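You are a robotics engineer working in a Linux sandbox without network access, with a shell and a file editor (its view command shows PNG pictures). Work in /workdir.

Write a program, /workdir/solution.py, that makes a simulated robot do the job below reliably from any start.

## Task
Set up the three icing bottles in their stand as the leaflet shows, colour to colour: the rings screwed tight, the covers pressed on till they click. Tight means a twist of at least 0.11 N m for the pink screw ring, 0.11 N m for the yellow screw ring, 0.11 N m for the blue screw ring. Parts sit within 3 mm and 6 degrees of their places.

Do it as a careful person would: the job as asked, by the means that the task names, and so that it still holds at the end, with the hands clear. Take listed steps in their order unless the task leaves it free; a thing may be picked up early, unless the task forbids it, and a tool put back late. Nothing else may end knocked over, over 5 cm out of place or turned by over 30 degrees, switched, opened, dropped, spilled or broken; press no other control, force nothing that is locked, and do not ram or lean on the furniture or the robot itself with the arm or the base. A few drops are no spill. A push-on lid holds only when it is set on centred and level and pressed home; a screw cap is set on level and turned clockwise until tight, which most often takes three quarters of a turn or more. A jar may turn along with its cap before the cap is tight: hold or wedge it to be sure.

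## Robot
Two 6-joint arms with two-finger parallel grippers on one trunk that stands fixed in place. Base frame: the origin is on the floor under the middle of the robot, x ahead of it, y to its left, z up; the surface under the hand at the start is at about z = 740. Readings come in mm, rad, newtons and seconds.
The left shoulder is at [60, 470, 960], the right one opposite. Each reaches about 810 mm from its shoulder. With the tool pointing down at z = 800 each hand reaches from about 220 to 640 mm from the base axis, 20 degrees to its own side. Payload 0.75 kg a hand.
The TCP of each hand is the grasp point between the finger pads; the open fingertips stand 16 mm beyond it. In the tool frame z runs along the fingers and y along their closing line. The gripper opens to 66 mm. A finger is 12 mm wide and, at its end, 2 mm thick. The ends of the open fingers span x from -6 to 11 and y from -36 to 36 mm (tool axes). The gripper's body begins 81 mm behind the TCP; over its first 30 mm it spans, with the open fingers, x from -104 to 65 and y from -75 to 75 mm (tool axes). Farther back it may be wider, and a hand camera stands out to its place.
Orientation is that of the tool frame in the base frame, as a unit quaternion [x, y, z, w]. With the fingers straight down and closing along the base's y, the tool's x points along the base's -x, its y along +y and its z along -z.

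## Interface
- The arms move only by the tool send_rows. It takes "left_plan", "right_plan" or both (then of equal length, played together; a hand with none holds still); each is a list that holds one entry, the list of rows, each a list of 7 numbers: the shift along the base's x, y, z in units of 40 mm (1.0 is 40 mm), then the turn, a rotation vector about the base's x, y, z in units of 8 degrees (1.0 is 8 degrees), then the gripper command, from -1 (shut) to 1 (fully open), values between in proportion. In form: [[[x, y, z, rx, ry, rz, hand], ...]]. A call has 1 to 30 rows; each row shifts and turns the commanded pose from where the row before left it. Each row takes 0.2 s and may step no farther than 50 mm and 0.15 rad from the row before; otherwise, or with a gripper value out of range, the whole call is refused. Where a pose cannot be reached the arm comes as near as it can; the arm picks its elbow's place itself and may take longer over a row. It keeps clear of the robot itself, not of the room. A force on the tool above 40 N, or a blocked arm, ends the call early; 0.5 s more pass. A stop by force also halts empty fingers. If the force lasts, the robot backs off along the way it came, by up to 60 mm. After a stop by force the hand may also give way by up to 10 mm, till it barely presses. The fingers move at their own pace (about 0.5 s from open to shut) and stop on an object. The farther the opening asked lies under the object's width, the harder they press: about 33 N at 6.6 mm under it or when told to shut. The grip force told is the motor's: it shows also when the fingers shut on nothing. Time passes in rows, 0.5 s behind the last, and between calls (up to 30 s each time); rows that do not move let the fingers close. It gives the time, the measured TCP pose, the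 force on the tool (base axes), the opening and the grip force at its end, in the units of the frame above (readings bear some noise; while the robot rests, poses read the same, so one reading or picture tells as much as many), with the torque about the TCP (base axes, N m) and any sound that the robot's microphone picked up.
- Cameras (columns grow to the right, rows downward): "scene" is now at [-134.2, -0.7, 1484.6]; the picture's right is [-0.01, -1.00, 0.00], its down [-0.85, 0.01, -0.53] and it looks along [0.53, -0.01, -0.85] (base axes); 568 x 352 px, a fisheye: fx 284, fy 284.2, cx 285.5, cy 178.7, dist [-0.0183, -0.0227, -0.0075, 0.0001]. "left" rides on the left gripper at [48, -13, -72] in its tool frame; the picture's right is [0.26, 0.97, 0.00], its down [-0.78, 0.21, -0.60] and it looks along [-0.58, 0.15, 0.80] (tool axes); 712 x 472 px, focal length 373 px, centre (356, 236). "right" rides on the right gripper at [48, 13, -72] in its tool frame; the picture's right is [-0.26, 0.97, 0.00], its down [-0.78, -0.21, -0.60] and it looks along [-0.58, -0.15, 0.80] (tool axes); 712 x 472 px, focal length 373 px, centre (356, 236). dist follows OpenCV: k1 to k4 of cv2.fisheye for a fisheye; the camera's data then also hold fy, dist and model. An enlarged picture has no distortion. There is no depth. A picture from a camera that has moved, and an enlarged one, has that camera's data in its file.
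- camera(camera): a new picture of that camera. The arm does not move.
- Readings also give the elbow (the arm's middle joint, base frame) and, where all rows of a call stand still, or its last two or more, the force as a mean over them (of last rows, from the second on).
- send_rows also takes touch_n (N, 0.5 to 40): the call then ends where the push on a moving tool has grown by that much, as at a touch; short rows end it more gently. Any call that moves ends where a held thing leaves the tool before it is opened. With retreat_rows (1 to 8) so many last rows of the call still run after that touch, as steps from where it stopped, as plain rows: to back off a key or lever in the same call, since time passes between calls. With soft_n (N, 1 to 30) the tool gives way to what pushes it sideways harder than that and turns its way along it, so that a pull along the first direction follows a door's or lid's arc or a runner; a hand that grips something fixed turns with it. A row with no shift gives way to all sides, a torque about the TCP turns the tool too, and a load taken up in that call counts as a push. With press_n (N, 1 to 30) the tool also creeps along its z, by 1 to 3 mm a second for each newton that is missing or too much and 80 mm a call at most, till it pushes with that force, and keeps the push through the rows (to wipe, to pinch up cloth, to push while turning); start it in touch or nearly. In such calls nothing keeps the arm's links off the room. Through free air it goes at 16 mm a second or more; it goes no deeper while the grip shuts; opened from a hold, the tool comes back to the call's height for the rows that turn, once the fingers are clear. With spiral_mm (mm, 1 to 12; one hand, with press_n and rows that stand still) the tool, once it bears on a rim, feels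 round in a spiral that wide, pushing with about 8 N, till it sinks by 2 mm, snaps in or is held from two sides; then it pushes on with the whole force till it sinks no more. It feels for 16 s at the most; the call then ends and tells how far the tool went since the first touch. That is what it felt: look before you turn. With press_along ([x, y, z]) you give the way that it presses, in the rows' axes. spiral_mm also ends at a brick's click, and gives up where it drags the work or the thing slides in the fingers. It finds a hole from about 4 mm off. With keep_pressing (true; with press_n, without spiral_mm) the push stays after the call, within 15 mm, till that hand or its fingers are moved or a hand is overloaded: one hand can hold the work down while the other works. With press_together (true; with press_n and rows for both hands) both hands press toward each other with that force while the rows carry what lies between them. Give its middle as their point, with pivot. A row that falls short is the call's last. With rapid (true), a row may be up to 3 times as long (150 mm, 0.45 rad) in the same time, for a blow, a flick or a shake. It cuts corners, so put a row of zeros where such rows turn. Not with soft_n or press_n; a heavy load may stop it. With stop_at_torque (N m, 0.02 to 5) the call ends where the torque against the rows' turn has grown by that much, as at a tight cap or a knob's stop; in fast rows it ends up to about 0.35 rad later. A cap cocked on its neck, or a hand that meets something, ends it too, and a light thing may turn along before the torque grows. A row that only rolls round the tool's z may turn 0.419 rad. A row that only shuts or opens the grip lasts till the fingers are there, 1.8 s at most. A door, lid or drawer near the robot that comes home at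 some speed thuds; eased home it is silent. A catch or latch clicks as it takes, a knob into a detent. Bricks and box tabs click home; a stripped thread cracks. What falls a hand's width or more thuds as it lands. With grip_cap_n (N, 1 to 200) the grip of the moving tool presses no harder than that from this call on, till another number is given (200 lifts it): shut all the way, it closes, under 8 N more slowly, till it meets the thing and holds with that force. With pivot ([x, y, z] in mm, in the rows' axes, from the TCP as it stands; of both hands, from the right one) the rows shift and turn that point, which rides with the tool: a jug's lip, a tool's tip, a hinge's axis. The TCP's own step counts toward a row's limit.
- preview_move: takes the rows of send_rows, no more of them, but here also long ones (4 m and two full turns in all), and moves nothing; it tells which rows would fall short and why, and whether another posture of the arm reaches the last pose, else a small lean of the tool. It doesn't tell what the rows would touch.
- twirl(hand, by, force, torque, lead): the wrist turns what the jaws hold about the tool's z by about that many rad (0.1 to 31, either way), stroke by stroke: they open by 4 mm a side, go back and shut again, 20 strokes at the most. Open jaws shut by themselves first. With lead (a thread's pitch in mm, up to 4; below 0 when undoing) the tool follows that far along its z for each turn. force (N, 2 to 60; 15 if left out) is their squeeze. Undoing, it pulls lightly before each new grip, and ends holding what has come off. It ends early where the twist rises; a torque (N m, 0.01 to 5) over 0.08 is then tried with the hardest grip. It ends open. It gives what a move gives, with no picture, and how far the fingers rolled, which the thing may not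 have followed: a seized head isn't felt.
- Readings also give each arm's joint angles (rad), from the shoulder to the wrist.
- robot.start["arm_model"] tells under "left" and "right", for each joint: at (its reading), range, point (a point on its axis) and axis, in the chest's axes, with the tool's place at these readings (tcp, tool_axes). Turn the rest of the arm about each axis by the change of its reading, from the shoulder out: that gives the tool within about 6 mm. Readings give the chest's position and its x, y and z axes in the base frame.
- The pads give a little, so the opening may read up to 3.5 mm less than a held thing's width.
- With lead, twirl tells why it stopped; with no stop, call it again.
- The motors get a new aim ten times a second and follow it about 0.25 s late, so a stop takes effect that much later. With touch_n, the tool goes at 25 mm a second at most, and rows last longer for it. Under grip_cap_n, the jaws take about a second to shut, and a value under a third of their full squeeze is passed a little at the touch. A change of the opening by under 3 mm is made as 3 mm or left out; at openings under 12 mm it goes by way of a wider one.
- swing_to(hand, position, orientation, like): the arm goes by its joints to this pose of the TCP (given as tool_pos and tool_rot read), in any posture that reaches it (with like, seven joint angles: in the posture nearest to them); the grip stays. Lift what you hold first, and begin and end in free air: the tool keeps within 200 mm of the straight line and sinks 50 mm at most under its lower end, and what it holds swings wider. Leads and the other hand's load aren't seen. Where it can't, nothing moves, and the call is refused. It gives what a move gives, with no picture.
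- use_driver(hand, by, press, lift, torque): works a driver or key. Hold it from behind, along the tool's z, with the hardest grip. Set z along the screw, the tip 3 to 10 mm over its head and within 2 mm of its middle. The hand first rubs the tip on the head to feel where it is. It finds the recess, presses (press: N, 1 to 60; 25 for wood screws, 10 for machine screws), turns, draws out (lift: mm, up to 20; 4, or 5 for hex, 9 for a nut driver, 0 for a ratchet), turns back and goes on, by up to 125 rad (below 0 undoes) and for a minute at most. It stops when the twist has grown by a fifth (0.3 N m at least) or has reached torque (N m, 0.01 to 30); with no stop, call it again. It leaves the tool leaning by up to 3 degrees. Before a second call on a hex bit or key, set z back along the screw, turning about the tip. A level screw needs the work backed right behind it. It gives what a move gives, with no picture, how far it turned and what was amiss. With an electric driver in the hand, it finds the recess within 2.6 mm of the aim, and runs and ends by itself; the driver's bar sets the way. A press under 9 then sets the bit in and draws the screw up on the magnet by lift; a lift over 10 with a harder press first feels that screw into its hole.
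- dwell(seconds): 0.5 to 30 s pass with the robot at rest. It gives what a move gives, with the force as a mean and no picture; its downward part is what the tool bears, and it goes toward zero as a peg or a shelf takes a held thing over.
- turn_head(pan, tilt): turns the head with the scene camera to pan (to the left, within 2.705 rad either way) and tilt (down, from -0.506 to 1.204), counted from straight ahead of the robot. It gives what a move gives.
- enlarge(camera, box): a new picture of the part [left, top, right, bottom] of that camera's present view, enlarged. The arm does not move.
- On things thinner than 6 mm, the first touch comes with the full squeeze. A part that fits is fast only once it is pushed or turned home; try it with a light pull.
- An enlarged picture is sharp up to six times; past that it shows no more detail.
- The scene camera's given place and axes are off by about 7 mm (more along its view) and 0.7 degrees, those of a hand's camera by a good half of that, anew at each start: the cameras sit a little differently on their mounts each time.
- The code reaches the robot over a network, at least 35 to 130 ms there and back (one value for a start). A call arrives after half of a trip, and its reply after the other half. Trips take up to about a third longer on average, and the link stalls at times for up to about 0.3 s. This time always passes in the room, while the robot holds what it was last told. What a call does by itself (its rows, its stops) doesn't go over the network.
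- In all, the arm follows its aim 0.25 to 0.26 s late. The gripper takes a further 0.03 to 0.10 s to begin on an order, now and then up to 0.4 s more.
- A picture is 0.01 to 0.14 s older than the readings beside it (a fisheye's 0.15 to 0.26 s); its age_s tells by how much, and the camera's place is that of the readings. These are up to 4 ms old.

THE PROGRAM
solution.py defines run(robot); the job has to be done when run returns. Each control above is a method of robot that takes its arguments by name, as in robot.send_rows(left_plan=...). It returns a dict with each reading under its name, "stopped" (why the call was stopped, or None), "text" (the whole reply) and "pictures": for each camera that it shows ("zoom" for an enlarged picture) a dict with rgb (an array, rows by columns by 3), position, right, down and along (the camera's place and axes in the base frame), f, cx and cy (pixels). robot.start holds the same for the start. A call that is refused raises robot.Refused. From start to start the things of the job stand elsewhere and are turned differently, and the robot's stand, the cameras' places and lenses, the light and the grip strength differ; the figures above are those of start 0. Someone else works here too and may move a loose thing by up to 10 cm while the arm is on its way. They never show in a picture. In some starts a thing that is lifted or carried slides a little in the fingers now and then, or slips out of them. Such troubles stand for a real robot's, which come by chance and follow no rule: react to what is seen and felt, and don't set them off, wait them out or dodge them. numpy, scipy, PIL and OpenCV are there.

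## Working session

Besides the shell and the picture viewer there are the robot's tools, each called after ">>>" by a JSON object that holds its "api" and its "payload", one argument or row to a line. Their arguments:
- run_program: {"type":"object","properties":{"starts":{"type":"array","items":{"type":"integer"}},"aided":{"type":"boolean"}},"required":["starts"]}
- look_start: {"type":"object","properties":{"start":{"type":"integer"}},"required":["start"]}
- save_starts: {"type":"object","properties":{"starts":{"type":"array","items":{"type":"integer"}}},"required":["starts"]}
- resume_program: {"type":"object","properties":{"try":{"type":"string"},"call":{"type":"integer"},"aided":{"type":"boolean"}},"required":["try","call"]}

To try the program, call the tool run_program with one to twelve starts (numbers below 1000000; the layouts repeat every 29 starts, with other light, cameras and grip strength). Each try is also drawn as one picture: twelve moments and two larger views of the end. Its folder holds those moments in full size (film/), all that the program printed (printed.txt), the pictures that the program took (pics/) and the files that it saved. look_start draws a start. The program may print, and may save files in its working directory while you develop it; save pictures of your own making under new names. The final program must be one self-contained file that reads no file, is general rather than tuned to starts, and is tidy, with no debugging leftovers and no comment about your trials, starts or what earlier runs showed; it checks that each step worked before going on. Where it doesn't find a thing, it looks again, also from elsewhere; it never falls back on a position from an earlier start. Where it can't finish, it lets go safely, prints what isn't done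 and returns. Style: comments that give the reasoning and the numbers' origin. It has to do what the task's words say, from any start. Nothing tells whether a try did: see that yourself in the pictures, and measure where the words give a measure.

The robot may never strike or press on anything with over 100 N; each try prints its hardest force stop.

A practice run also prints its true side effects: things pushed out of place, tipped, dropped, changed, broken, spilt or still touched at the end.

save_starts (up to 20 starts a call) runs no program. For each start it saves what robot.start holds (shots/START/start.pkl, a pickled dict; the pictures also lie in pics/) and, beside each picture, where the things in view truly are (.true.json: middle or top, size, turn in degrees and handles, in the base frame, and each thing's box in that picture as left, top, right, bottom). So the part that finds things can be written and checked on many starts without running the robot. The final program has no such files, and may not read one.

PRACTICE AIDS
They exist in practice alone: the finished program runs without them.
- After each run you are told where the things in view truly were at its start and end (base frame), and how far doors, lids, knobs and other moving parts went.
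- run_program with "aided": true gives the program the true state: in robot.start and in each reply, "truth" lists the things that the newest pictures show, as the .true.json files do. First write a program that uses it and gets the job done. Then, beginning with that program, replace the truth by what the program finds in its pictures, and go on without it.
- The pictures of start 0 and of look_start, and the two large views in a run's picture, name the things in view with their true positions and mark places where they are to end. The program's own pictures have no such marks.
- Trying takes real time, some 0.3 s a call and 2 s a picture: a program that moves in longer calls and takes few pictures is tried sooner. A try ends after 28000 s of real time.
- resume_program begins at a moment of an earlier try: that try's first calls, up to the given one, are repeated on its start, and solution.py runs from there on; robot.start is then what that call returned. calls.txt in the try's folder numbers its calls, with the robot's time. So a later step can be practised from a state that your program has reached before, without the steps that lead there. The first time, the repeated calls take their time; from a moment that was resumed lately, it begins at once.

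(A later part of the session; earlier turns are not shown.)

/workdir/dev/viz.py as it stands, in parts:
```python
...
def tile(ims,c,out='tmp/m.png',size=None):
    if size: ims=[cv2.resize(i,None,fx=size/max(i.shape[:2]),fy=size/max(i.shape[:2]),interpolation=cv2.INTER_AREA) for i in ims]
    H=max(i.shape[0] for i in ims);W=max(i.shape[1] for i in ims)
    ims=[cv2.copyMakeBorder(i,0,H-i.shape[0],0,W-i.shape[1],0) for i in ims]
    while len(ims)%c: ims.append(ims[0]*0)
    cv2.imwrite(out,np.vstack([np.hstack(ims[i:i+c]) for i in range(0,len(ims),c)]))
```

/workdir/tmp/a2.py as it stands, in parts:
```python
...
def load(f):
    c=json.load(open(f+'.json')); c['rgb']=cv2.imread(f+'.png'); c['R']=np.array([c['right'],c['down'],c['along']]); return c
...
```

```bash
cd /workdir && cat src/p1_geom.py src/p2_view.py dev/shapes.py dev/viz.py
```

```text
import itertools

import cv2
import numpy as np
from scipy.optimize import least_squares
from scipy.spatial.transform import Rotation

UP = np.array([0.0, 0.0, 1.0])


# ---------------------------------------------------------------- frames
# A pose is a 4 x 4 matrix in mm. A "step" is six numbers: a shift, then a
# rotation vector about the pose's own origin.

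def frame(rotation=None, position=(0, 0, 0)):
    pose = np.eye(4)
    pose[:3, :3] = np.eye(3) if rotation is None else rotation
    pose[:3, 3] = position
    return pose


def turn(vector):
    return cv2.Rodrigues(np.asarray(vector, float))[0]


def turn_vector(rotation):
    return Rotation.from_matrix(rotation).as_rotvec()


def upright(position, yaw=0.0):
    return frame(turn(UP * yaw), position)


def yaw_of(pose):
    return np.arctan2(pose[1, 0], pose[0, 0])


def lean_of(pose):
    return np.arccos(np.clip(pose[2, 2], -1, 1))


def wrap(angle, period=2 * np.pi):
    return (angle + period / 2) % period - period / 2


def inverse(pose):
    return frame(pose[:3, :3].T, -pose[:3, :3].T @ pose[:3, 3])


def apply(pose, points):
    return np.asarray(points, float) @ pose[:3, :3].T + pose[:3, 3]


def stepped(pose, step):
    return frame(turn(step[3:]) @ pose[:3, :3], pose[:3, 3] + step[:3])


def shifted(pose, shift):
    return frame(pose[:3, :3], pose[:3, 3] + shift)


def step_between(start, end):
    return np.r_[end[:3, 3] - start[:3, 3], turn_vector(end[:3, :3] @ start[:3, :3].T)]


def unit(vectors):
    return vectors / np.maximum(np.linalg.norm(vectors, axis=-1, keepdims=True), 1e-9)


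# ---------------------------------------------------------------- shapes

class Shape:
    """A solid stacked from level sections, and the lines that it shows.

    A level is (z, radius) for a circle, or (z, radius, half_x, half_y) for a
    rectangle grown by that radius. `creases` numbers the levels whose rim
    shows even inside the outline; `marks` are further lines on level faces,
    each (x, y, *level).
    """
    CORNERS = 48

    def __init__(self, levels, creases=(), marks=(), spacing=1.5):
        self.levels = np.array([tuple(level) + (0,) * (4 - len(level)) for level in levels], float)
        self.height = self.levels[-1, 0]
        self.radius = np.max(self.levels[:, 1] + np.hypot(self.levels[:, 2], self.levels[:, 3]))
        self.mesh = np.array([self.section(*level) for level in self.levels])
        ahead = np.roll(self.mesh, -1, axis=1)
        walls = unit(np.cross(ahead[:-1] - self.mesh[:-1] + ahead[1:] - self.mesh[1:],
                              self.mesh[1:] - self.mesh[:-1] + ahead[1:] - ahead[:-1]))
        flat = np.tile(UP, (self.CORNERS, 1))
        faces = np.concatenate([[-flat], walls, [flat]])
        edges = []      # start, end, the normals of the two faces that meet there, always shown
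        for i, ring in enumerate(self.mesh):
            convex = np.all(faces[i + 1][:, 2] >= faces[i][:, 2] - 1e-6)
            if convex or i in creases:
                edges.append((ring, ahead[i], faces[i], faces[i + 1], i in creases))
        for i, wall in enumerate(walls):
            edges.append((self.mesh[i], self.mesh[i + 1], wall, np.roll(wall, 1, axis=0), False))
        for x, y, *level in marks:
            ring = self.section(*level) + (x, y, 0)
            edges.append((ring, np.roll(ring, -1, axis=0), flat, flat, True))
        rows = []
        for starts, ends, first, second, shown in edges:
            for a, b, n1, n2 in zip(starts, ends, first, second):
                length = np.linalg.norm(b - a)
                count = max(1, round(length / spacing))
                for k in range(count if length > 0.3 else 0):
                    rows.append(np.r_[a + (b - a) * (k + 0.5) / count, (b - a) / length, n1, n2,
                                      shown, length / count])
        rows = np.array(rows)
        self.points, self.tangents, self.first, self.second = np.split(rows[:, :12], 4, axis=1)
        self.shown, self.lengths = rows[:, 12] > 0, rows[:, 13]

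    def section(self, z, radius, half_x=0.0, half_y=0.0):
        angle = (np.arange(self.CORNERS) + 0.5) * 2 * np.pi / self.CORNERS
        cos, sin = np.cos(angle), np.sin(angle)
        return np.c_[half_x * np.sign(cos) + radius * cos, half_y * np.sign(sin) + radius * sin,
                     np.full(self.CORNERS, z)]

    def holds(self, points, margin=0.0):
        """Which of these points (own frame) lie in the solid grown by the margin."""
        z = points[..., 2]
        radius, half_x, half_y = (np.interp(z, self.levels[:, 0], self.levels[:, k]) for k in (1, 2, 3))
        x, y = np.abs(points[..., 0]) - half_x, np.abs(points[..., 1]) - half_y
        out = np.hypot(np.maximum(x, 0), np.maximum(y, 0)) + np.minimum(np.maximum(x, y), 0) - radius
        return (out < margin) & (z > -margin) & (z < self.height + margin)

    def lines_seen_from(self, eye):
        """The samples on the outline and on open creases, for an eye in the own frame."""
        sight = eye - self.points
        first = np.einsum('ij,ij->i', sight, self.first) > 0
        second = np.einsum('ij,ij->i', sight, self.second) > 0
        index = np.flatnonzero((first != second) | (self.shown & first))
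        reach = np.geomspace(0.6, self.height + self.radius, 24)
        rays = self.points[index, None] + unit(sight[index])[:, None] * reach[:, None]
        return index[~self.holds(rays, -0.12).any(axis=1)]


# ---------------------------------------------------------------- pictures

def given_eye(picture):
    """The camera's pose as the robot tells it: x right, y down, z along the view."""
    axes = np.array([picture['right'], picture['down'], picture['along']]).T
    return frame(Rotation.from_matrix(axes).as_matrix(), picture['position'])


class Fit:
    """A shape matched to a picture."""

    def __init__(self, pose, support, length, information):
        self.pose = pose
        self.support = support          # share of the visible lines that lie on an edge
        self.length = length            # mm of line in view
        self.information = information  # inverse covariance of a step, from the picture alone


class View:
    """One undistorted picture, with the pose of its camera and its colour edges."""

    def __init__(self, picture, eye):
        self.rgb = np.ascontiguousarray(picture['rgb'])
        self.size = np.array(self.rgb.shape[1::-1])
        self.f = picture['f']
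        self.centre = np.array([picture['cx'], picture['cy']]) - 0.5
        self.eye = eye
        self.free = np.ones(self.rgb.shape[:2], np.uint8)     # 0 where fingers hide the view
        # On logarithms an edge counts the same in any light and colour cast.
        # Changes of colour weigh more than changes of brightness, which
        # shadows also make.
        opponent = np.array([[0.33, 0.33, 0.33], [1.2, -1.2, 0], [0.5, 0.5, -1]], np.float32)
        level = float(np.median(self.rgb))
        tones = cv2.transform(np.log(cv2.GaussianBlur(self.rgb.astype(np.float32), (0, 0), 0.9)
                                     + 0.35 * level), opponent)
        self.slopes = [cv2.Scharr(tones, cv2.CV_32F, dx, 1 - dx, scale=1 / 32) for dx in (1, 0)]
        self.grain = max(float(np.median(np.linalg.norm(self.slopes[0][::3, ::3], axis=2))), 0.002)

    def project(self, points):
        local = apply(inverse(self.eye), points)
        return self.centre + self.f * local[..., :2] / np.maximum(local[..., 2:], 1.0)

    def on_level(self, pixels, z):
        """Where the rays through these pixels meet the level z."""
        flat = (np.asarray(pixels, float) - self.centre) / self.f
        rays = np.concatenate([flat, np.ones(flat.shape[:-1] + (1,))], axis=-1) @ self.eye[:3, :3].T
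        return self.eye[:3, 3] + rays * (z - self.eye[2, 3]) / np.minimum(rays[..., 2:], -1e-3)

    def is_open(self, pixels):
        """Which pixels lie in the picture and not on a finger."""
        inside = np.all((pixels > 2) & (pixels < self.size - 3), axis=-1)
        at = np.clip(np.rint(pixels), 0, self.size - 1).astype(int)
        return inside & (self.free[at[..., 1], at[..., 0]] > 0)

    def lines(self, shape, pose, others=()):
        """The shape's visible line samples: points, pixels, normals in the picture, lengths."""
        eye = self.eye[:3, 3]
        index = shape.lines_seen_from(apply(inverse(pose), eye))
        points = apply(pose, shape.points[index])
        pixels = self.project(points)
        keep = self.is_open(pixels) & ((points - eye) @ self.eye[:3, 2] > 20)
        for other, at in others:
            reach = np.linspace(1.5, np.linalg.norm(at[:3, 3] - pose[:3, 3]) + other.radius
                                + other.height, 50)
            rays = points[:, None] + unit(eye - points)[:, None] * reach[:, None]
            rays = apply(inverse(at), rays)
            keep &= ~(other.holds(rays, 0.0) | (other.holds(rays, 0.8) & (reach > 5))).any(axis=1)
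        index, points, pixels = index[keep], points[keep], pixels[keep]
        along = self.project(points + 0.05 * shape.tangents[index] @ pose[:3, :3].T) - pixels
        return points, pixels, unit(along)[:, ::-1] * (1, -1), shape.lengths[index]

    def edge_strength(self, pixels, normals):
        """The colour slope across each line less half that along it, in units of the grain.

        `pixels` holds a row of trial places for each of the normals.
        """
        places = pixels.astype(np.float32)
        dx, dy = (cv2.remap(slope, places, None, cv2.INTER_LINEAR) for slope in self.slopes)
        nx, ny = (normals[:, k, None, None].astype(np.float32) for k in (0, 1))
        across = np.linalg.norm(dx * nx + dy * ny, axis=2)
        along = np.linalg.norm(dx * ny - dy * nx, axis=2)
        return np.maximum(across - 0.5 * along, 0) / self.grain * self.is_open(pixels)

    def nearest_edges(self, pixels, normals, width):
        """For each line sample: how far along its normal the edge lies, and how clear it is."""
        offsets = np.linspace(-2.5 * width, 2.5 * width, 31)
        strength = self.edge_strength(pixels[:, None] + normals[:, None] * offsets[:, None], normals)
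        before, peak, after = strength[:, :-2], strength[:, 1:-1], strength[:, 2:]
        merit = ((peak >= before) & (peak > after)) * peak / (peak + 8) \
            * np.exp(-0.5 * (offsets[1:-1] / width) ** 2)
        row, best = np.arange(len(pixels)), merit.argmax(axis=1)
        before, peak, after = before[row, best], peak[row, best], after[row, best]
        fine = np.clip(0.5 * (after - before) / np.maximum(2 * peak - before - after, 1e-6), -1, 1)
        clear = peak ** 2 / (peak ** 2 + 9) * (merit[row, best] > 0)
        return offsets[best + 1] + fine * (offsets[1] - offsets[0]), clear

    def pixel_shift(self, points, normals, origin):
        """How far each sample moves along its normal for a step about the origin."""
        local = apply(inverse(self.eye), points)
        depth = local[:, 2:]
        pull = np.c_[normals, -np.sum(normals * local[:, :2], axis=1, keepdims=True) / depth] \
            * self.f / depth @ self.eye[:3, :3].T
        return np.c_[pull, np.cross(points - origin, pull)]

    def search(self, shape, pose, reach, axes=np.eye(3)[:2], others=()):
        """The pose, shifted up to `reach` mm along two axes, whose lines meet the most edges."""
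        points, pixels, normals, lengths = self.lines(shape, pose, others)
        if len(points) < 10:
            return pose
        few = slice(None, None, 1 + len(points) // 130)
        pitch = 1.8 * np.linalg.norm(points.mean(axis=0) - self.eye[:3, 3]) / self.f
        ticks = np.linspace(-reach, reach, min(2 * int(reach / pitch) + 3, 71))
        shifts = np.array(list(itertools.product(ticks, ticks))) @ axes
        strength = self.edge_strength(self.project(points[few, None] + shifts), normals[few])
        score = lengths[few] @ (strength ** 2 / (strength ** 2 + 16))
        score *= 1 - 0.1 * np.sum(shifts ** 2, axis=1) / reach ** 2
        return shifted(pose, shifts[score.argmax()])

    def fit(self, shape, pose, spread, axes=np.eye(3), prior=None, others=(), width=4.0):
        """Draws the shape's lines onto the nearest edges.

        `spread` holds the standard deviations of a step from the prior pose,
        along and about the columns of `axes`.
        """
        prior = pose if prior is None else prior
        basis = np.kron(np.eye(2), axes)
        stiffness = basis @ np.diag(1 / np.square(spread)) @ basis.T
        for width in np.geomspace(width, 1.2, 9):
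            points, pixels, normals, lengths = self.lines(shape, pose, others)
            if len(points) < 8:
                return Fit(pose, 0.0, 0.0, np.zeros((6, 6)))
            miss, clear = self.nearest_edges(pixels, normals, width)
            rows = self.pixel_shift(points, normals, pose[:3, 3])
            away = step_between(pose, prior)
            step = np.zeros(6)
            for _ in range(3):
                # Neighbouring samples err together: about 4 mm of line count
                # as one reading that is good to half a pixel.
                weight = lengths * clear / (1 + ((miss - rows @ step) / (0.6 * width)) ** 2) ** 2
                information = rows.T @ (rows * weight[:, None])
                step = np.linalg.solve(information + stiffness, rows.T @ (weight * miss) + stiffness @ away)
            pose = stepped(pose, step)
        support = lengths @ (clear * (np.abs(miss - rows @ step) < 1.5)) / lengths.sum()
        return Fit(pose, support, lengths.sum(), information)

def mk_shapes(P):
    S={}
    g=P['stand']; w=g['pocket']
    S['stand']=Shape([(0,1,122,52),(.9,2.3,122,52),(3,3,122,52),(37,3,122,52),(39.1,2.1,122,52),(40,.1,122,52)],marks=[(x,-g['dot'],40,g['dr']) for x in(-g['pitch'],0,g['pitch'])]+[(x,0,40,.1,w,w) for x in(-g['pitch'],0,g['pitch'])],spacing=3)
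    g=P['bottle']; c=g['c']; a=g['a']-c; t=g['top']
    S['bottle']=Shape([(0,.1,a,a),(.3*c,.7*c,a,a),(c,c,a,a),(t-c,c,a,a),(t-.3*c,.7*c,a,a),(t,.1,a,a),(t+.01,g['rs']),(g['zn'],g['rn']),(82,g['rn'])],creases=[8],marks=[(0,0,82,g['bore'])],spacing=2)
    g=P['coupler']
    S['coupler']=Shape([(0,g['rs']),(g['z1'],g['rs']),(g['z1']+.01,g['rf']),(g['z2'],g['rf']),(g['z2']+.01,g['ru']),(g['z3'],g['ru']),(24,g['rt'])],creases=[3,6],marks=[(0,0,24,g['bore'])],spacing=1)
    for n in('silver','gold','black'):
        g=P['nozzle']
        S[n]=Shape([(0,g['rf']),(g['z1'],g['rf']),(g['z1']+.01,g['r']),(g['z2'],g['r2']),(34,P[n]['rt'])],creases=[2,4] if n=='silver' else [],spacing=1)
    g=P['ring']
    S['ring']=Shape([(0,g['r']),(g['z1'],g['r']),(g['z2'],g['r2']),(g['z2']+.01,g['rc']),(g['z3'],g['rc']),(g['h'],g['rt'])],creases=[5],marks=[(0,0,g['h'],g['bore'])])
    g=P['cover']
    S['cover']=Shape([(0,g['r']),(g['z1'],g['r']),(g['h'],g['rt'])],creases=[2])
    return S
P0=dict(stand=dict(pocket=19.3,dot=36,dr=8,pitch=80),bottle=dict(c=3,a=18,top=62,rs=15,zn=69,rn=13,bore=8.7),
 coupler=dict(rs=8,z1=10,rf=11.5,z2=13,ru=7.8,z3=21,rt=6.5,bore=5),nozzle=dict(rf=11,z1=1,r=9,z2=13,r2=8.8),silver=dict(rt=2.3),gold=dict(rt=4.5),black=dict(rt=5.5),
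 ring=dict(r=16.2,z1=17.5,z2=19,r2=15,rc=11.7,z3=24,h=25.5,rt=11,bore=9.5),cover=dict(r=15,z1=32,h=36,rt=13.3))
import pickle
np.set_printoptions(precision=2,suppress=True,linewidth=170)
def draw(v,items,scale=1,im=None,others=(),gamma=.8):
    if im is None:
        im=cv2.resize((255*(v.rgb[...,::-1]/255.)**gamma).astype(np.uint8),None,fx=scale,fy=scale,interpolation=cv2.INTER_CUBIC)
        im[cv2.resize(v.free,im.shape[1::-1],interpolation=0)==0]//=2
    for k,(sh,pose) in enumerate(items):
        pts,px,n,l=v.lines(sh,pose,[o for j,o in enumerate(items) if j!=k]+list(others))
        if not len(px): continue
        miss,clear=v.nearest_edges(px,n,1.2)
        for p,m,c in zip(px,miss,clear):
            cv2.circle(im,tuple(np.rint(((p+.5)*scale-.5)*16).astype(int)),14,(0,255,0) if abs(m)<1.5 and c>.4 else (0,0,255),-1,cv2.LINE_AA,4)
    return im
def tile(ims,c,out='tmp/m.png',size=None):
    if size: ims=[cv2.resize(i,None,fx=size/max(i.shape[:2]),fy=size/max(i.shape[:2]),interpolation=cv2.INTER_AREA) for i in ims]
    H=max(i.shape[0] for i in ims);W=max(i.shape[1] for i in ims)
    ims=[cv2.copyMakeBorder(i,0,H-i.shape[0],0,W-i.shape[1],0) for i in ims]
    while len(ims)%c: ims.append(ims[0]*0)
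    cv2.imwrite(out,np.vstack([np.hstack(ims[i:i+c]) for i in range(0,len(ims),c)]))
```

View /workdir/start0/pics/000_scene.png

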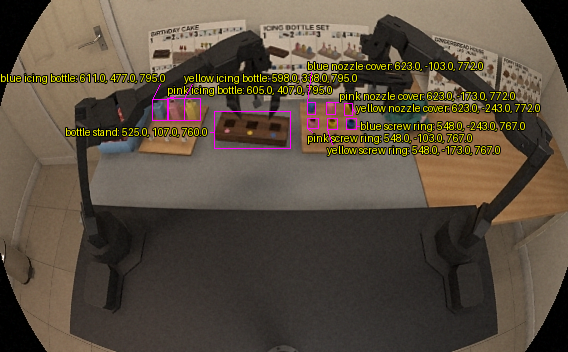

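View /workdir/tmp/m.png

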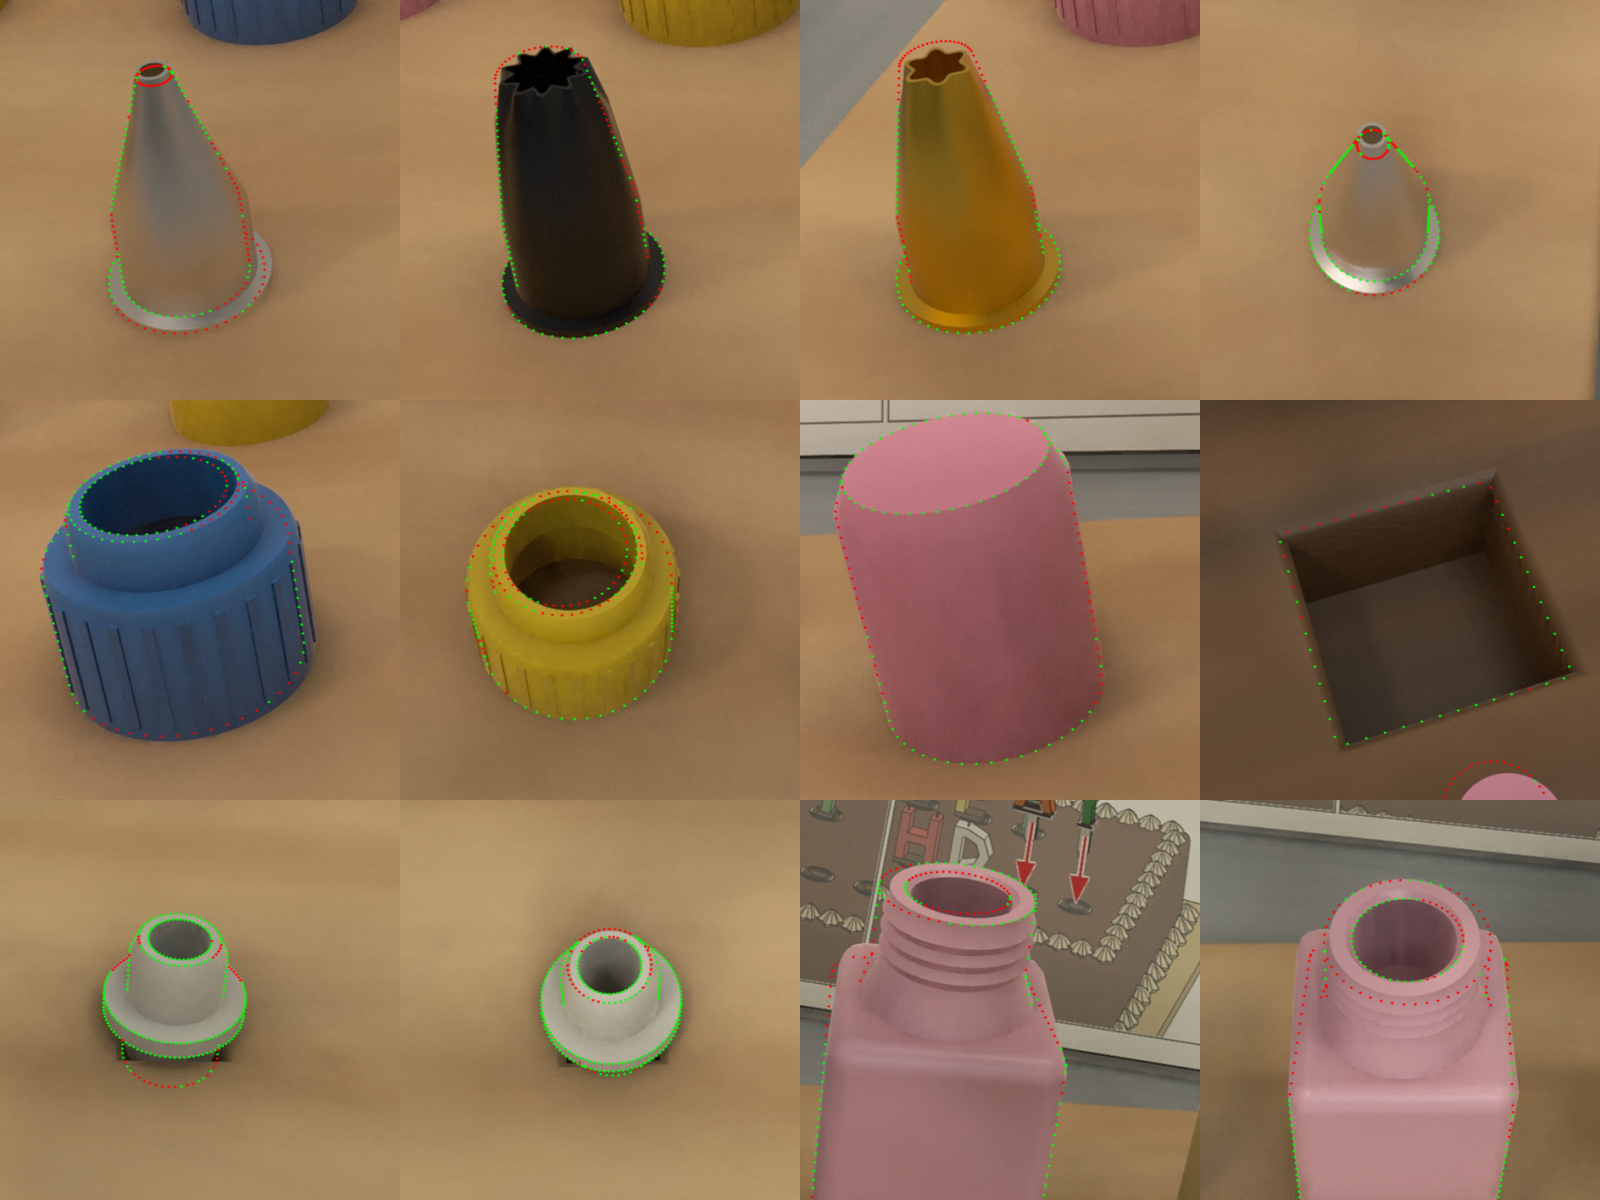

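```bash
cd /workdir && cat tmp/a7.py tmp/a4.py; cat shots/5/pics/000_scene.true.json | head -80; ls runs/003_start0/pics runs/007_start5
```

```text
for f in('src/p1_geom.py','src/p2_view.py','dev/shapes.py','dev/viz.py'): exec(open(f).read())
import time,copy
P=copy.deepcopy(P0); S=mk_shapes(P)
items=[('silver','silver',[473,-243,754],0),('black','black',[473,-173,754],0),('gold','gold',[473,-103,754],0),('silver2','silver',[473,-243,754],0),('ring','ring',[548,-243,754],0),('ring2','ring',[548,-173,754],0),('cover','cover',[623,-173,754],0),('pocket','stand',[501,119,740],-88),('coupler','coupler',[519,409,747],0),('coupler2','coupler',[519,409,747],0),('neck','bottle',[633,426,754],-81),('neck2','bottle',[633,426,754],-81)]
V=[];poses=[]
for n,s,p,yaw in items:
    c,z,l=pickle.load(open(f'runs/007_start5/{n}.pkl','rb')); v=View(z,given_eye(z)); V.append(v)
    t=time.time(); pose=v.search(S[s],upright(p,np.radians(yaw)),16); pose=v.search(S[s],pose,3)
    f=v.fit(S[s],pose,[10,10,10,.05,.05,.05],width=12); f=v.fit(S[s],f.pose,[10,10,10,.05,.05,.05],width=5); poses.append(f.pose)
    print(n,round(f.support,2),round(f.length),f.pose[:3,3]-p,np.degrees(lean_of(f.pose)).round(1),round(time.time()-t,2),v.grain)
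pickle.dump((items,poses),open('tmp/zp.pkl','wb'))
tile([draw(v,[(S[i[1]],p)])[::-1,::-1][:,120:592] for v,i,p in zip(V,items,poses)],4,size=400)
import sys
exec(open('dev/base.py').read()); exec(open('dev/kin.py').read())
from scipy.optimize import least_squares
D=sys.argv[1]
st=pickle.load(open(D+'/start.pkl','rb')); d=pickle.load(open(D+'/sfm.pkl','rb')); rec=d['rec']
K={h:Kin(st,h) for h in SH}
cov=np.linalg.inv(d['S'])*.25
def grav(k,q):
    p,R,P,A=k.chain(q)
    ms=[((P[1]+P[2])/2,.8,1),((P[2]+P[4])/2,.75,2),(P[4]+60*R[:,2],.8,5)]
    t=np.zeros(6)
    for c,m,last in ms:
        for j in range(last+1): t[j]+=np.dot(A[j],np.cross(c-P[j],[0,0,-9.81*m]))/1000
    return t
for h in SH:
  idx=[i for i,r in enumerate(rec) if r['h']==h and d['good'][i]>25]
  k=K[h]
  ii=(np.array(idx)[:,None]*6+np.arange(6)).ravel()
  Cv=cov[np.ix_(ii,ii)]+np.diag(np.tile([.003**2]*3+[.7**2]*3,len(idx)))
  Wm=np.linalg.inv(np.linalg.cholesky(Cv))
  r0=rec[idx[0]]; p,R=r0['pose']; Rc=np.array([r0['cam'][a] for a in('right','down','along')]); mp=R.T@(r0['cam']['position']-p); mR=Rot.from_matrix(Rc@R).as_matrix()
  print(h,mp,mR.round(3).tolist(),r0['cam']['f'])
  G=np.array([grav(k,rec[i]['qr']) for i in idx])
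  def res(x,use,raw=False):
    x=x*use; out=[]
    Rw=Rot.from_rotvec(x[0:3]).as_matrix()
    for n,i in enumerate(idx):
        r=rec[i]; q=r['qr']+x[7:13]+x[19:25]*G[n]+x[25:31]*(r['qr']-k.q0)+x[31:37]*np.tanh(G[n]/.02)
        p,R=k.fk(q); c=p+R@(mp+x[13:16]); Rc=Rot.from_rotvec(x[16:19]).as_matrix()@mR@R.T
        c=Rw@(c-[500,0,800])*(1+x[6])+[500,0,800]+x[3:6]; Rc=Rc@Rw.T
        out.append(np.r_[Rot.from_matrix(Rc@d['R'][i].T).as_rotvec(),c-d['C'][i]])
    out=np.array(out)
    if raw: return out
    return np.r_[Wm@out.ravel(),x/np.r_[[.1]*3,[30]*3,.05,[.1]*6,[5]*3,[.01]*3,[.05]*6,[.03]*6,[.01]*6]]
  for name,use in (('sim+mount',np.r_[[1]*7,[0]*6,[1]*6,[0]*18]),('offs',np.r_[[1]*19,[0]*18]),('offs+flex',np.r_[[1]*25,[0]*12]),('all',np.ones(37))):
    s=least_squares(res,np.zeros(37),args=(use,),x_scale='jac'); x=s.x*use; o=res(x,use,True)
    print(' ',name,'chi',round(2*s.cost/len(ii),2),'rms rot deg',np.degrees(o[:,:3].std(0)),'pos',o[:,3:].std(0))
    print('     world',np.degrees(x[:3]),x[3:6],x[6]*100,'off',np.degrees(x[7:13]),'mount',x[13:16],np.degrees(x[16:19]),'\n     flex',np.degrees(x[19:25]),'gain',x[25:31]*100,'bl',np.degrees(x[31:]))
  if len(sys.argv)>2:
    for n,i in enumerate(idx): print(rec[i]['tag'],d['good'][i],np.degrees(o[n,:3]),o[n,3:])
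{"time_s": 0.0, "things": [{"name": "bottle stand", "centre": [501.0, 119.0, 760.0], "size": [250.0, 110.0, 40.0], "yaw": -88.0, "tilt": 0, "foot_top_z": [740.0, 780.0], "box": [319, 116, 398, 170]}, {"name": "pink icing bottle", "centre": [633.0, 426.0, 795.0], "size": [36.0, 36.0, 82.0], "yaw": -81.0, "tilt": 0, "foot_top_z": [754.0, 836.0], "box": [291, 75, 303, 96]}, {"name": "silver nozzle", "centre": [473.0, -243.0, 771.0], "size": [22.0, 22.0, 34.0], "yaw": -90.0, "tilt": 0, "foot_top_z": [754.0, 788.0], "box": [447, 186, 455, 195]}, {"name": "yellow icing bottle", "centre": [643.0, 357.0, 795.0], "size": [36.0, 36.0, 82.0], "yaw": -81.0, "tilt": 0, "foot_top_z": [754.0, 836.0], "box": [308, 77, 320, 100]}, {"name": "gold nozzle", "centre": [473.0, -103.0, 771.0], "size": [22.0, 22.0, 34.0], "yaw": -90.0, "tilt": 0, "foot_top_z": [754.0, 788.0], "box": [413, 168, 420, 177]}, {"name": "blue icing bottle", "centre": [622.0, 495.0, 795.0], "size": [36.0, 36.0, 82.0], "yaw": -81.0, "tilt": 0, "foot_top_z": [754.0, 836.0], "box": [275, 72, 286, 92]}, {"name": "black nozzle", "centre": [473.0, -173.0, 771.0], "size": [22.0, 22.0, 34.0], "yaw": -90.0, "tilt": 0, "foot_top_z": [754.0, 788.0], "box": [431, 177, 439, 186]}, {"name": "pink screw ring", "centre": [548.0, -103.0, 767.0], "size": [33.0, 33.0, 26.0], "yaw": 90.0, "tilt": 0, "foot_top_z": [754.0, 779.0], "box": [415, 152, 425, 164]}, {"name": "pink nozzle cover", "centre": [623.0, -173.0, 772.0], "size": [30.0, 30.0, 36.0], "yaw": 90.0, "tilt": 0, "foot_top_z": [754.0, 790.0], "box": [436, 144, 447, 157]}, {"name": "yellow screw ring", "centre": [548.0, -173.0, 767.0], "size": [33.0, 33.0, 26.0], "yaw": 90.0, "tilt": 0, "foot_top_z": [754.0, 779.0], "box": [432, 160, 443, 171]}, {"name": "yellow nozzle cover", "centre":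 [623.0, -243.0, 772.0], "size": [30.0, 30.0, 36.0], "yaw": 90.0, "tilt": 0, "foot_top_z": [754.0, 790.0], "box": [452, 152, 463, 165]}, {"name": "blue screw ring", "centre": [548.0, -243.0, 767.0], "size": [33.0, 33.0, 26.0], "yaw": 90.0, "tilt": 0, "foot_top_z": [754.0, 779.0], "box": [449, 169, 459, 180]}, {"name": "blue nozzle cover", "centre": [623.0, -103.0, 772.0], "size": [30.0, 30.0, 36.0], "yaw": 90.0, "tilt": 0, "foot_top_z": [754.0, 790.0], "box": [419, 136, 430, 149]}, {"name": "nozzle board", "centre": [548.0, -173.0, 747.0], "size": [220.0, 240.0, 14.0], "yaw": -90.0, "tilt": 0, "foot_top_z": [740.0, 754.0], "box": [399, 132, 465, 211]}, {"name": "teal t-shirt", "centre": [629.0, -505.0, 775.0], "corners": [[527.0, -442.0, 748.0], [591.0, -590.0, 750.0], [737.0, -573.0, 744.0], [657.0, -405.0, 746.0]], "top_z": 866.0, "own_corners": [[710.0, -510.0, 742.0], [634.0, -528.0, 741.0], [613.0, -407.0, 741.0], [690.0, -578.0, 743.0]], "lies_open": 0.17, "neck": [537.0, -453.0, 742.0], "box": [484, 163, 527, 210]}]}runs/003_start0/pics:
000_left.json
000_left.png
000_right.json
000_right.png
000_scene.json
000_scene.png
003_scene.json
003_scene.png
004_zoom.json
004_zoom.png
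005_zoom.json
005_zoom.png
006_zoom.json
006_zoom.png
007_zoom.json
007_zoom.png
008_zoom.json
008_zoom.png
009_zoom.json
009_zoom.png
010_zoom.json
010_zoom.png
011_zoom.json
011_zoom.png

runs/007_start5:
black.pkl
calls.txt
coupler.pkl
coupler2.pkl
cover.pkl
film
film.png
gold.pkl
grip0.pkl
grip1.pkl
grip2.pkl
grip3.pkl
log.pkl
neck.pkl
neck2.pkl
pics
pocket.pkl
printed.txt
rec.pkl
ring.pkl
ring2.pkl
silver.pkl
silver2.pkl
solution.py
start.pkl
tips0.pkl
tips1.pkl
tips2.pkl
tips3.pkl
```

```bash
cd /workdir && cat dev/e5.py tmp/a6.py; cat > tmp/b1.py <<'E'
for f in('src/p1_geom.py','src/p2_view.py','dev/shapes.py','dev/viz.py'): exec(open(f).read())
rec=pickle.load(open('runs/008_start5/rec.pkl','rb'))
ims=[]
for i,r in enumerate(rec):
    print(i,r['h'],r['tag'],r['op'],'png' in r)
    if 'png' in r and r['h']=='right':
        im=cv2.imdecode(np.frombuffer(r['png'],np.uint8),1); ims.append((255*(im/255.)**.55).astype(np.uint8))
tile([ims[0],ims[2],ims[4],ims[5]],2)
E
python3 tmp/b1.py
```

```text
def run(robot):
    b=B2(robot); h='left'
    b.move('right',[350,-350,950],ori(20,0))
    b.move(h,[590,125,850],ori(-30,18),g=-1); b.show(h)
    b.move(h,[590,125,775],step=15,touch_n=8); b.show(h)
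    for x in range(570,400,-20):
        b.move(h,[x,125,778],ori(-30,18*(x-410)/160),step=5); b.show(h)
    b.move(h,[430,125,778]); b.show(h)
    b.move(h,[430,125,880]); b.show(h)
    b.move(h,[300,330,950],ori(-20,0),g=1)
    b.call('turn_head',pan=0,tilt=0.9)
    b.pic('scene')
    b.call('enlarge',camera='scene',box=[200,130,370,300])
    for i,g in enumerate((1,.6,.2,-.1,-.4,-.7)):
        for h in SH:
            b.move(h,[330,120 if h=='left' else -220,850],ori(90 if h=='right' else 20,0),g=g,hold=4); b.note(h,'finger',True)
    b.save()
exec(open('dev/base.py').read()); exec(open('dev/kin.py').read())
D='runs/005_start5'
st=pickle.load(open(D+'/start.pkl','rb')); rec=pickle.load(open(D+'/sfm.pkl','rb'))
rec=pickle.load(open(D+'/rec.pkl','rb'))
K={h:Kin(st,h) for h in SH}
h='right'
rr=[r for r in rec if r['h']==h and r['tag'] in('0','ramp')]; q0=rr[0]['qc']
for r in rr[:62:1]:
    p,R=K[h].fk(r['qr'])
    print(int(round((r['qc']-q0)[0]*1000)),np.round((r['qc']-r['qr'])*1000).astype(int),np.round((r['q']-r['qr'])*1000,1),np.round(p-r['pose'][0],1),round(r['t'],1))
0 left finger 66.0 True
1 right finger 66.0 True
2 left finger 53.0 True
3 right finger 53.0 True
4 left finger 40.0 True
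5 right finger 40.0 True
6 left finger 29.9 True
7 right finger 29.9 True
8 left finger 20.0 True
9 right finger 20.0 True
10 left finger 9.9 True
11 right finger 9.9 True
```

View /workdir/tmp/m.png

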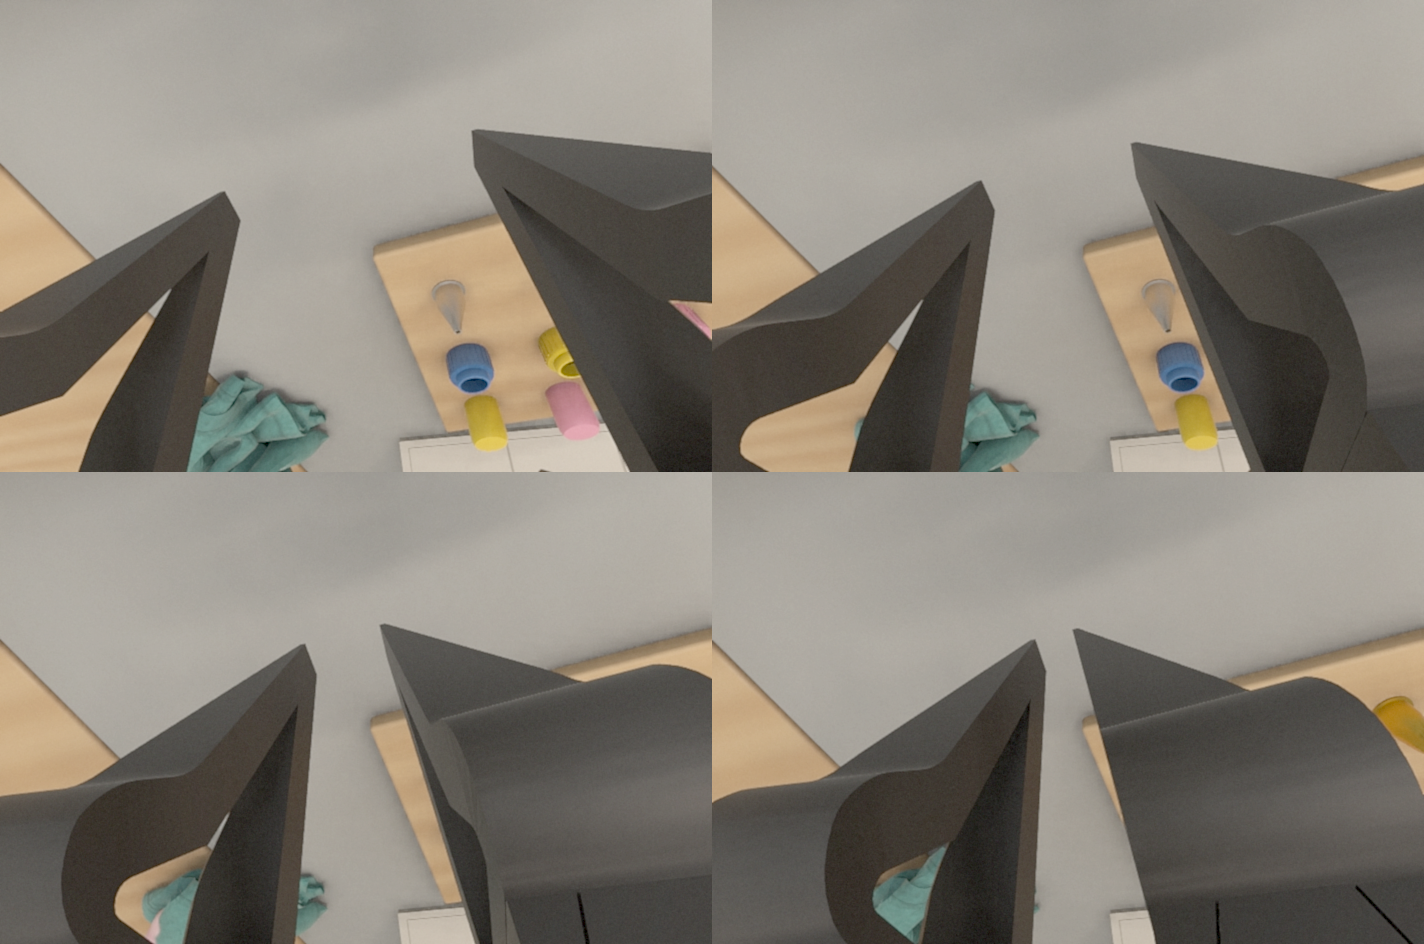

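```bash
cd /workdir && python3 tmp/a4.py runs/005_start5 | grep -A2 -E "^left|^right| offs chi" | cut -c1-220; python3 tmp/a4.py runs/005_start0 | grep -A1 -E " offs chi" | cut -c1-220
cat > tmp/b2.py <<'E'
for f in('src/p1_geom.py','src/p2_view.py','dev/shapes.py','dev/viz.py'): exec(open(f).read())
rec=pickle.load(open('runs/008_start5/rec.pkl','rb'))
ims=[]
for i,r in enumerate(rec):
    im=cv2.imdecode(np.frombuffer(r['png'],np.uint8),1)
    g=cv2.GaussianBlur(im.max(axis=2),(0,0),1)
    m=(g<0.55*np.median(g[:100])).astype(np.uint8)
    m=cv2.morphologyEx(m,cv2.MORPH_OPEN,np.ones((3,3)))
    cs,_=cv2.findContours(m,cv2.RETR_EXTERNAL,cv2.CHAIN_APPROX_NONE)
    cs=sorted(cs,key=cv2.contourArea)[::-1][:2]
    print(r['h'],r['op'])
    for c in cs:
        if cv2.contourArea(c)>3000: print('   ',[tuple(int(x) for x in p[0]) for p in cv2.approxPolyDP(c,2.5,True) if p[0][1]<330])
    if r['h']=='left': ims.append((255*(im/255.)**.55).astype(np.uint8))
tile([ims[0],ims[2],ims[3],ims[4]],2,size=560)
E
python3 tmp/b2.py
```

```text
left [ 47.78 -12.68 -72.79] [[0.256, 0.967, 0.001], [-0.776, 0.206, -0.597], [-0.577, 0.152, 0.803]] 372.8
  sim+mount chi 4.35 rms rot deg [0.66 0.41 0.31] pos [0.84 1.79 2.26]
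     world [ 0.32 -0.23  0.26] [-7.28  4.42  5.67] -3.075250638738967 off [ 0. -0. -0.  0.  0. -0.] mount [-1.81 -0.74  1.94] [-0.06 -1.58 -0.32] 
--
  offs chi 0.58 rms rot deg [0.25 0.17 0.11] pos [0.77 1.43 1.86]
     world [-0.38  0.15  0.71] [-4.32 -0.27  6.33] -2.200320432311663 off [ 0.63 -0.01 -0.07 -2.34  0.99  1.73] mount [-1.47  0.31  2.43] [-0.08 -0.06 -0.02] 
     flex [ 0. -0.  0.  0. -0.  0.] gain [-0. -0.  0.  0. -0. -0.] bl [-0.  0.  0. -0.  0.  0.]
--
right [ 48.97  11.85 -72.2 ] [[-0.255, 0.967, 0.002], [-0.775, -0.204, -0.598], [-0.578, -0.154, 0.801]] 372.8
  sim+mount chi 0.96 rms rot deg [0.2  0.17 0.16] pos [0.57 0.75 0.73]
     world [-1.11  0.04  1.67] [-5.15 -6.25  4.79] -2.840073330959951 off [ 0. -0. -0.  0.  0.  0.] mount [-0.98  6.38  1.61] [-0.13  2.96 -3.37] 
--
  offs chi 0.22 rms rot deg [0.1  0.11 0.07] pos [0.49 0.58 0.63]
     world [-0.43 -0.89  1.57] [ 1.4  -3.06 10.49] -2.1149213546388403 off [0.27 0.41 0.28 0.01 0.8  4.62] mount [-0.69  2.52  0.7 ] [-0.02  0.04  0.01] 
     flex [-0. -0.  0. -0. -0.  0.] gain [-0. -0.  0.  0.  0. -0.] bl [-0.  0.  0. -0. -0. -0.]
  offs chi 5.69 rms rot deg [0.7  0.41 0.29] pos [2.03 3.27 5.25]
     world [ 0.23 -0.02  1.15] [-7.75  2.89  3.  ] -3.130787821553735 off [ 0.25 -0.59  0.64 -1.48 -0.4  -2.11] mount [-3.41  2.07  6.92] [ 0.6  -0.76 -0.57] 
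--
  offs chi 0.36 rms rot deg [0.15 0.13 0.06] pos [0.56 0.73 0.97]
     world [0.5  1.14 1.85] [ 2.04 -0.83  9.07] -2.056401854742866 off [ 1.09  0.36  0.09 -1.16  0.1   4.64] mount [ 4.01  0.01 -1.  ] [ 0.05 -0.22 -0.23] 
left 66.0
    [(230, 125), (220, 123), (0, 140), (0, 303), (24, 296), (0, 316), (218, 181), (233, 177), (226, 171)]
    [(489, 191), (474, 224), (711, 306)]
right 66.0
    [(473, 131), (475, 167), (669, 302), (671, 299), (711, 302), (711, 153)]
    [(225, 193), (215, 195), (0, 312), (169, 290), (239, 223)]
left 53.0
    [(252, 0), (219, 0), (231, 59), (238, 76), (238, 110), (245, 124), (241, 132), (0, 157), (0, 325), (49, 320), (254, 170), (262, 142), (270, 132), (260, 80)]
    [(466, 185), (452, 212), (711, 318)]
right 53.0
    [(447, 137), (449, 171), (468, 218), (478, 233), (638, 318), (644, 315), (683, 321), (711, 174), (678, 166)]
    [(247, 188), (242, 187), (0, 325), (189, 293), (260, 220)]
left 40.0
    [(254, 0), (221, 0), (239, 76), (240, 112), (249, 138), (244, 143), (94, 164), (0, 182), (280, 174), (284, 139), (272, 136), (261, 76)]
    [(443, 179), (429, 212)]
right 40.0
    [(421, 143), (424, 174), (441, 226), (452, 244), (711, 186), (676, 192), (625, 178)]
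    [(268, 181), (107, 273), (38, 317), (208, 301), (281, 219), (280, 205)]
left 29.9
    [(255, 0), (221, 0), (238, 68), (239, 108), (247, 130), (247, 152), (136, 169), (120, 178), (39, 195), (0, 187), (297, 185), (305, 147), (299, 143), (262, 148), (271, 132), (262, 76)]
    [(424, 175), (412, 203), (688, 329), (655, 312), (431, 176)]
right 29.9
    [(401, 148), (406, 181), (421, 231), (429, 244), (454, 326), (711, 182), (629, 202), (590, 188)]
    [(286, 177), (112, 280), (63, 313), (32, 325), (0, 328), (220, 314), (218, 325), (298, 204)]
left 20.0
    [(255, 0), (222, 0), (238, 66), (239, 108), (249, 143), (248, 163), (225, 167), (177, 165), (141, 169), (133, 174), (204, 172), (205, 176), (95, 205), (0, 183), (317, 187), (325, 149), (258, 161), (270, 127)]
    [(405, 171), (394, 200), (399, 265), (397, 291), (403, 312), (711, 329), (668, 325), (654, 316), (644, 317), (413, 172)]
right 20.0
    [(381, 153), (402, 237), (711, 207), (688, 197), (657, 193), (582, 211), (552, 198)]
    [(305, 174), (298, 174), (76, 315), (0, 325), (315, 200)]
left 9.9
    [(345, 154), (243, 182), (146, 215), (72, 197), (59, 197), (25, 205), (0, 218)]
    [(386, 166), (376, 195), (378, 287), (319, 288), (375, 290), (379, 294), (711, 327), (666, 321), (660, 316), (644, 319), (617, 314), (398, 170)]
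right 9.9
    [(362, 158), (381, 243), (389, 259), (711, 324), (683, 270), (647, 228), (628, 215), (603, 206), (535, 219), (513, 207)]
    [(323, 170), (316, 170), (106, 309), (29, 319), (333, 204)]
```

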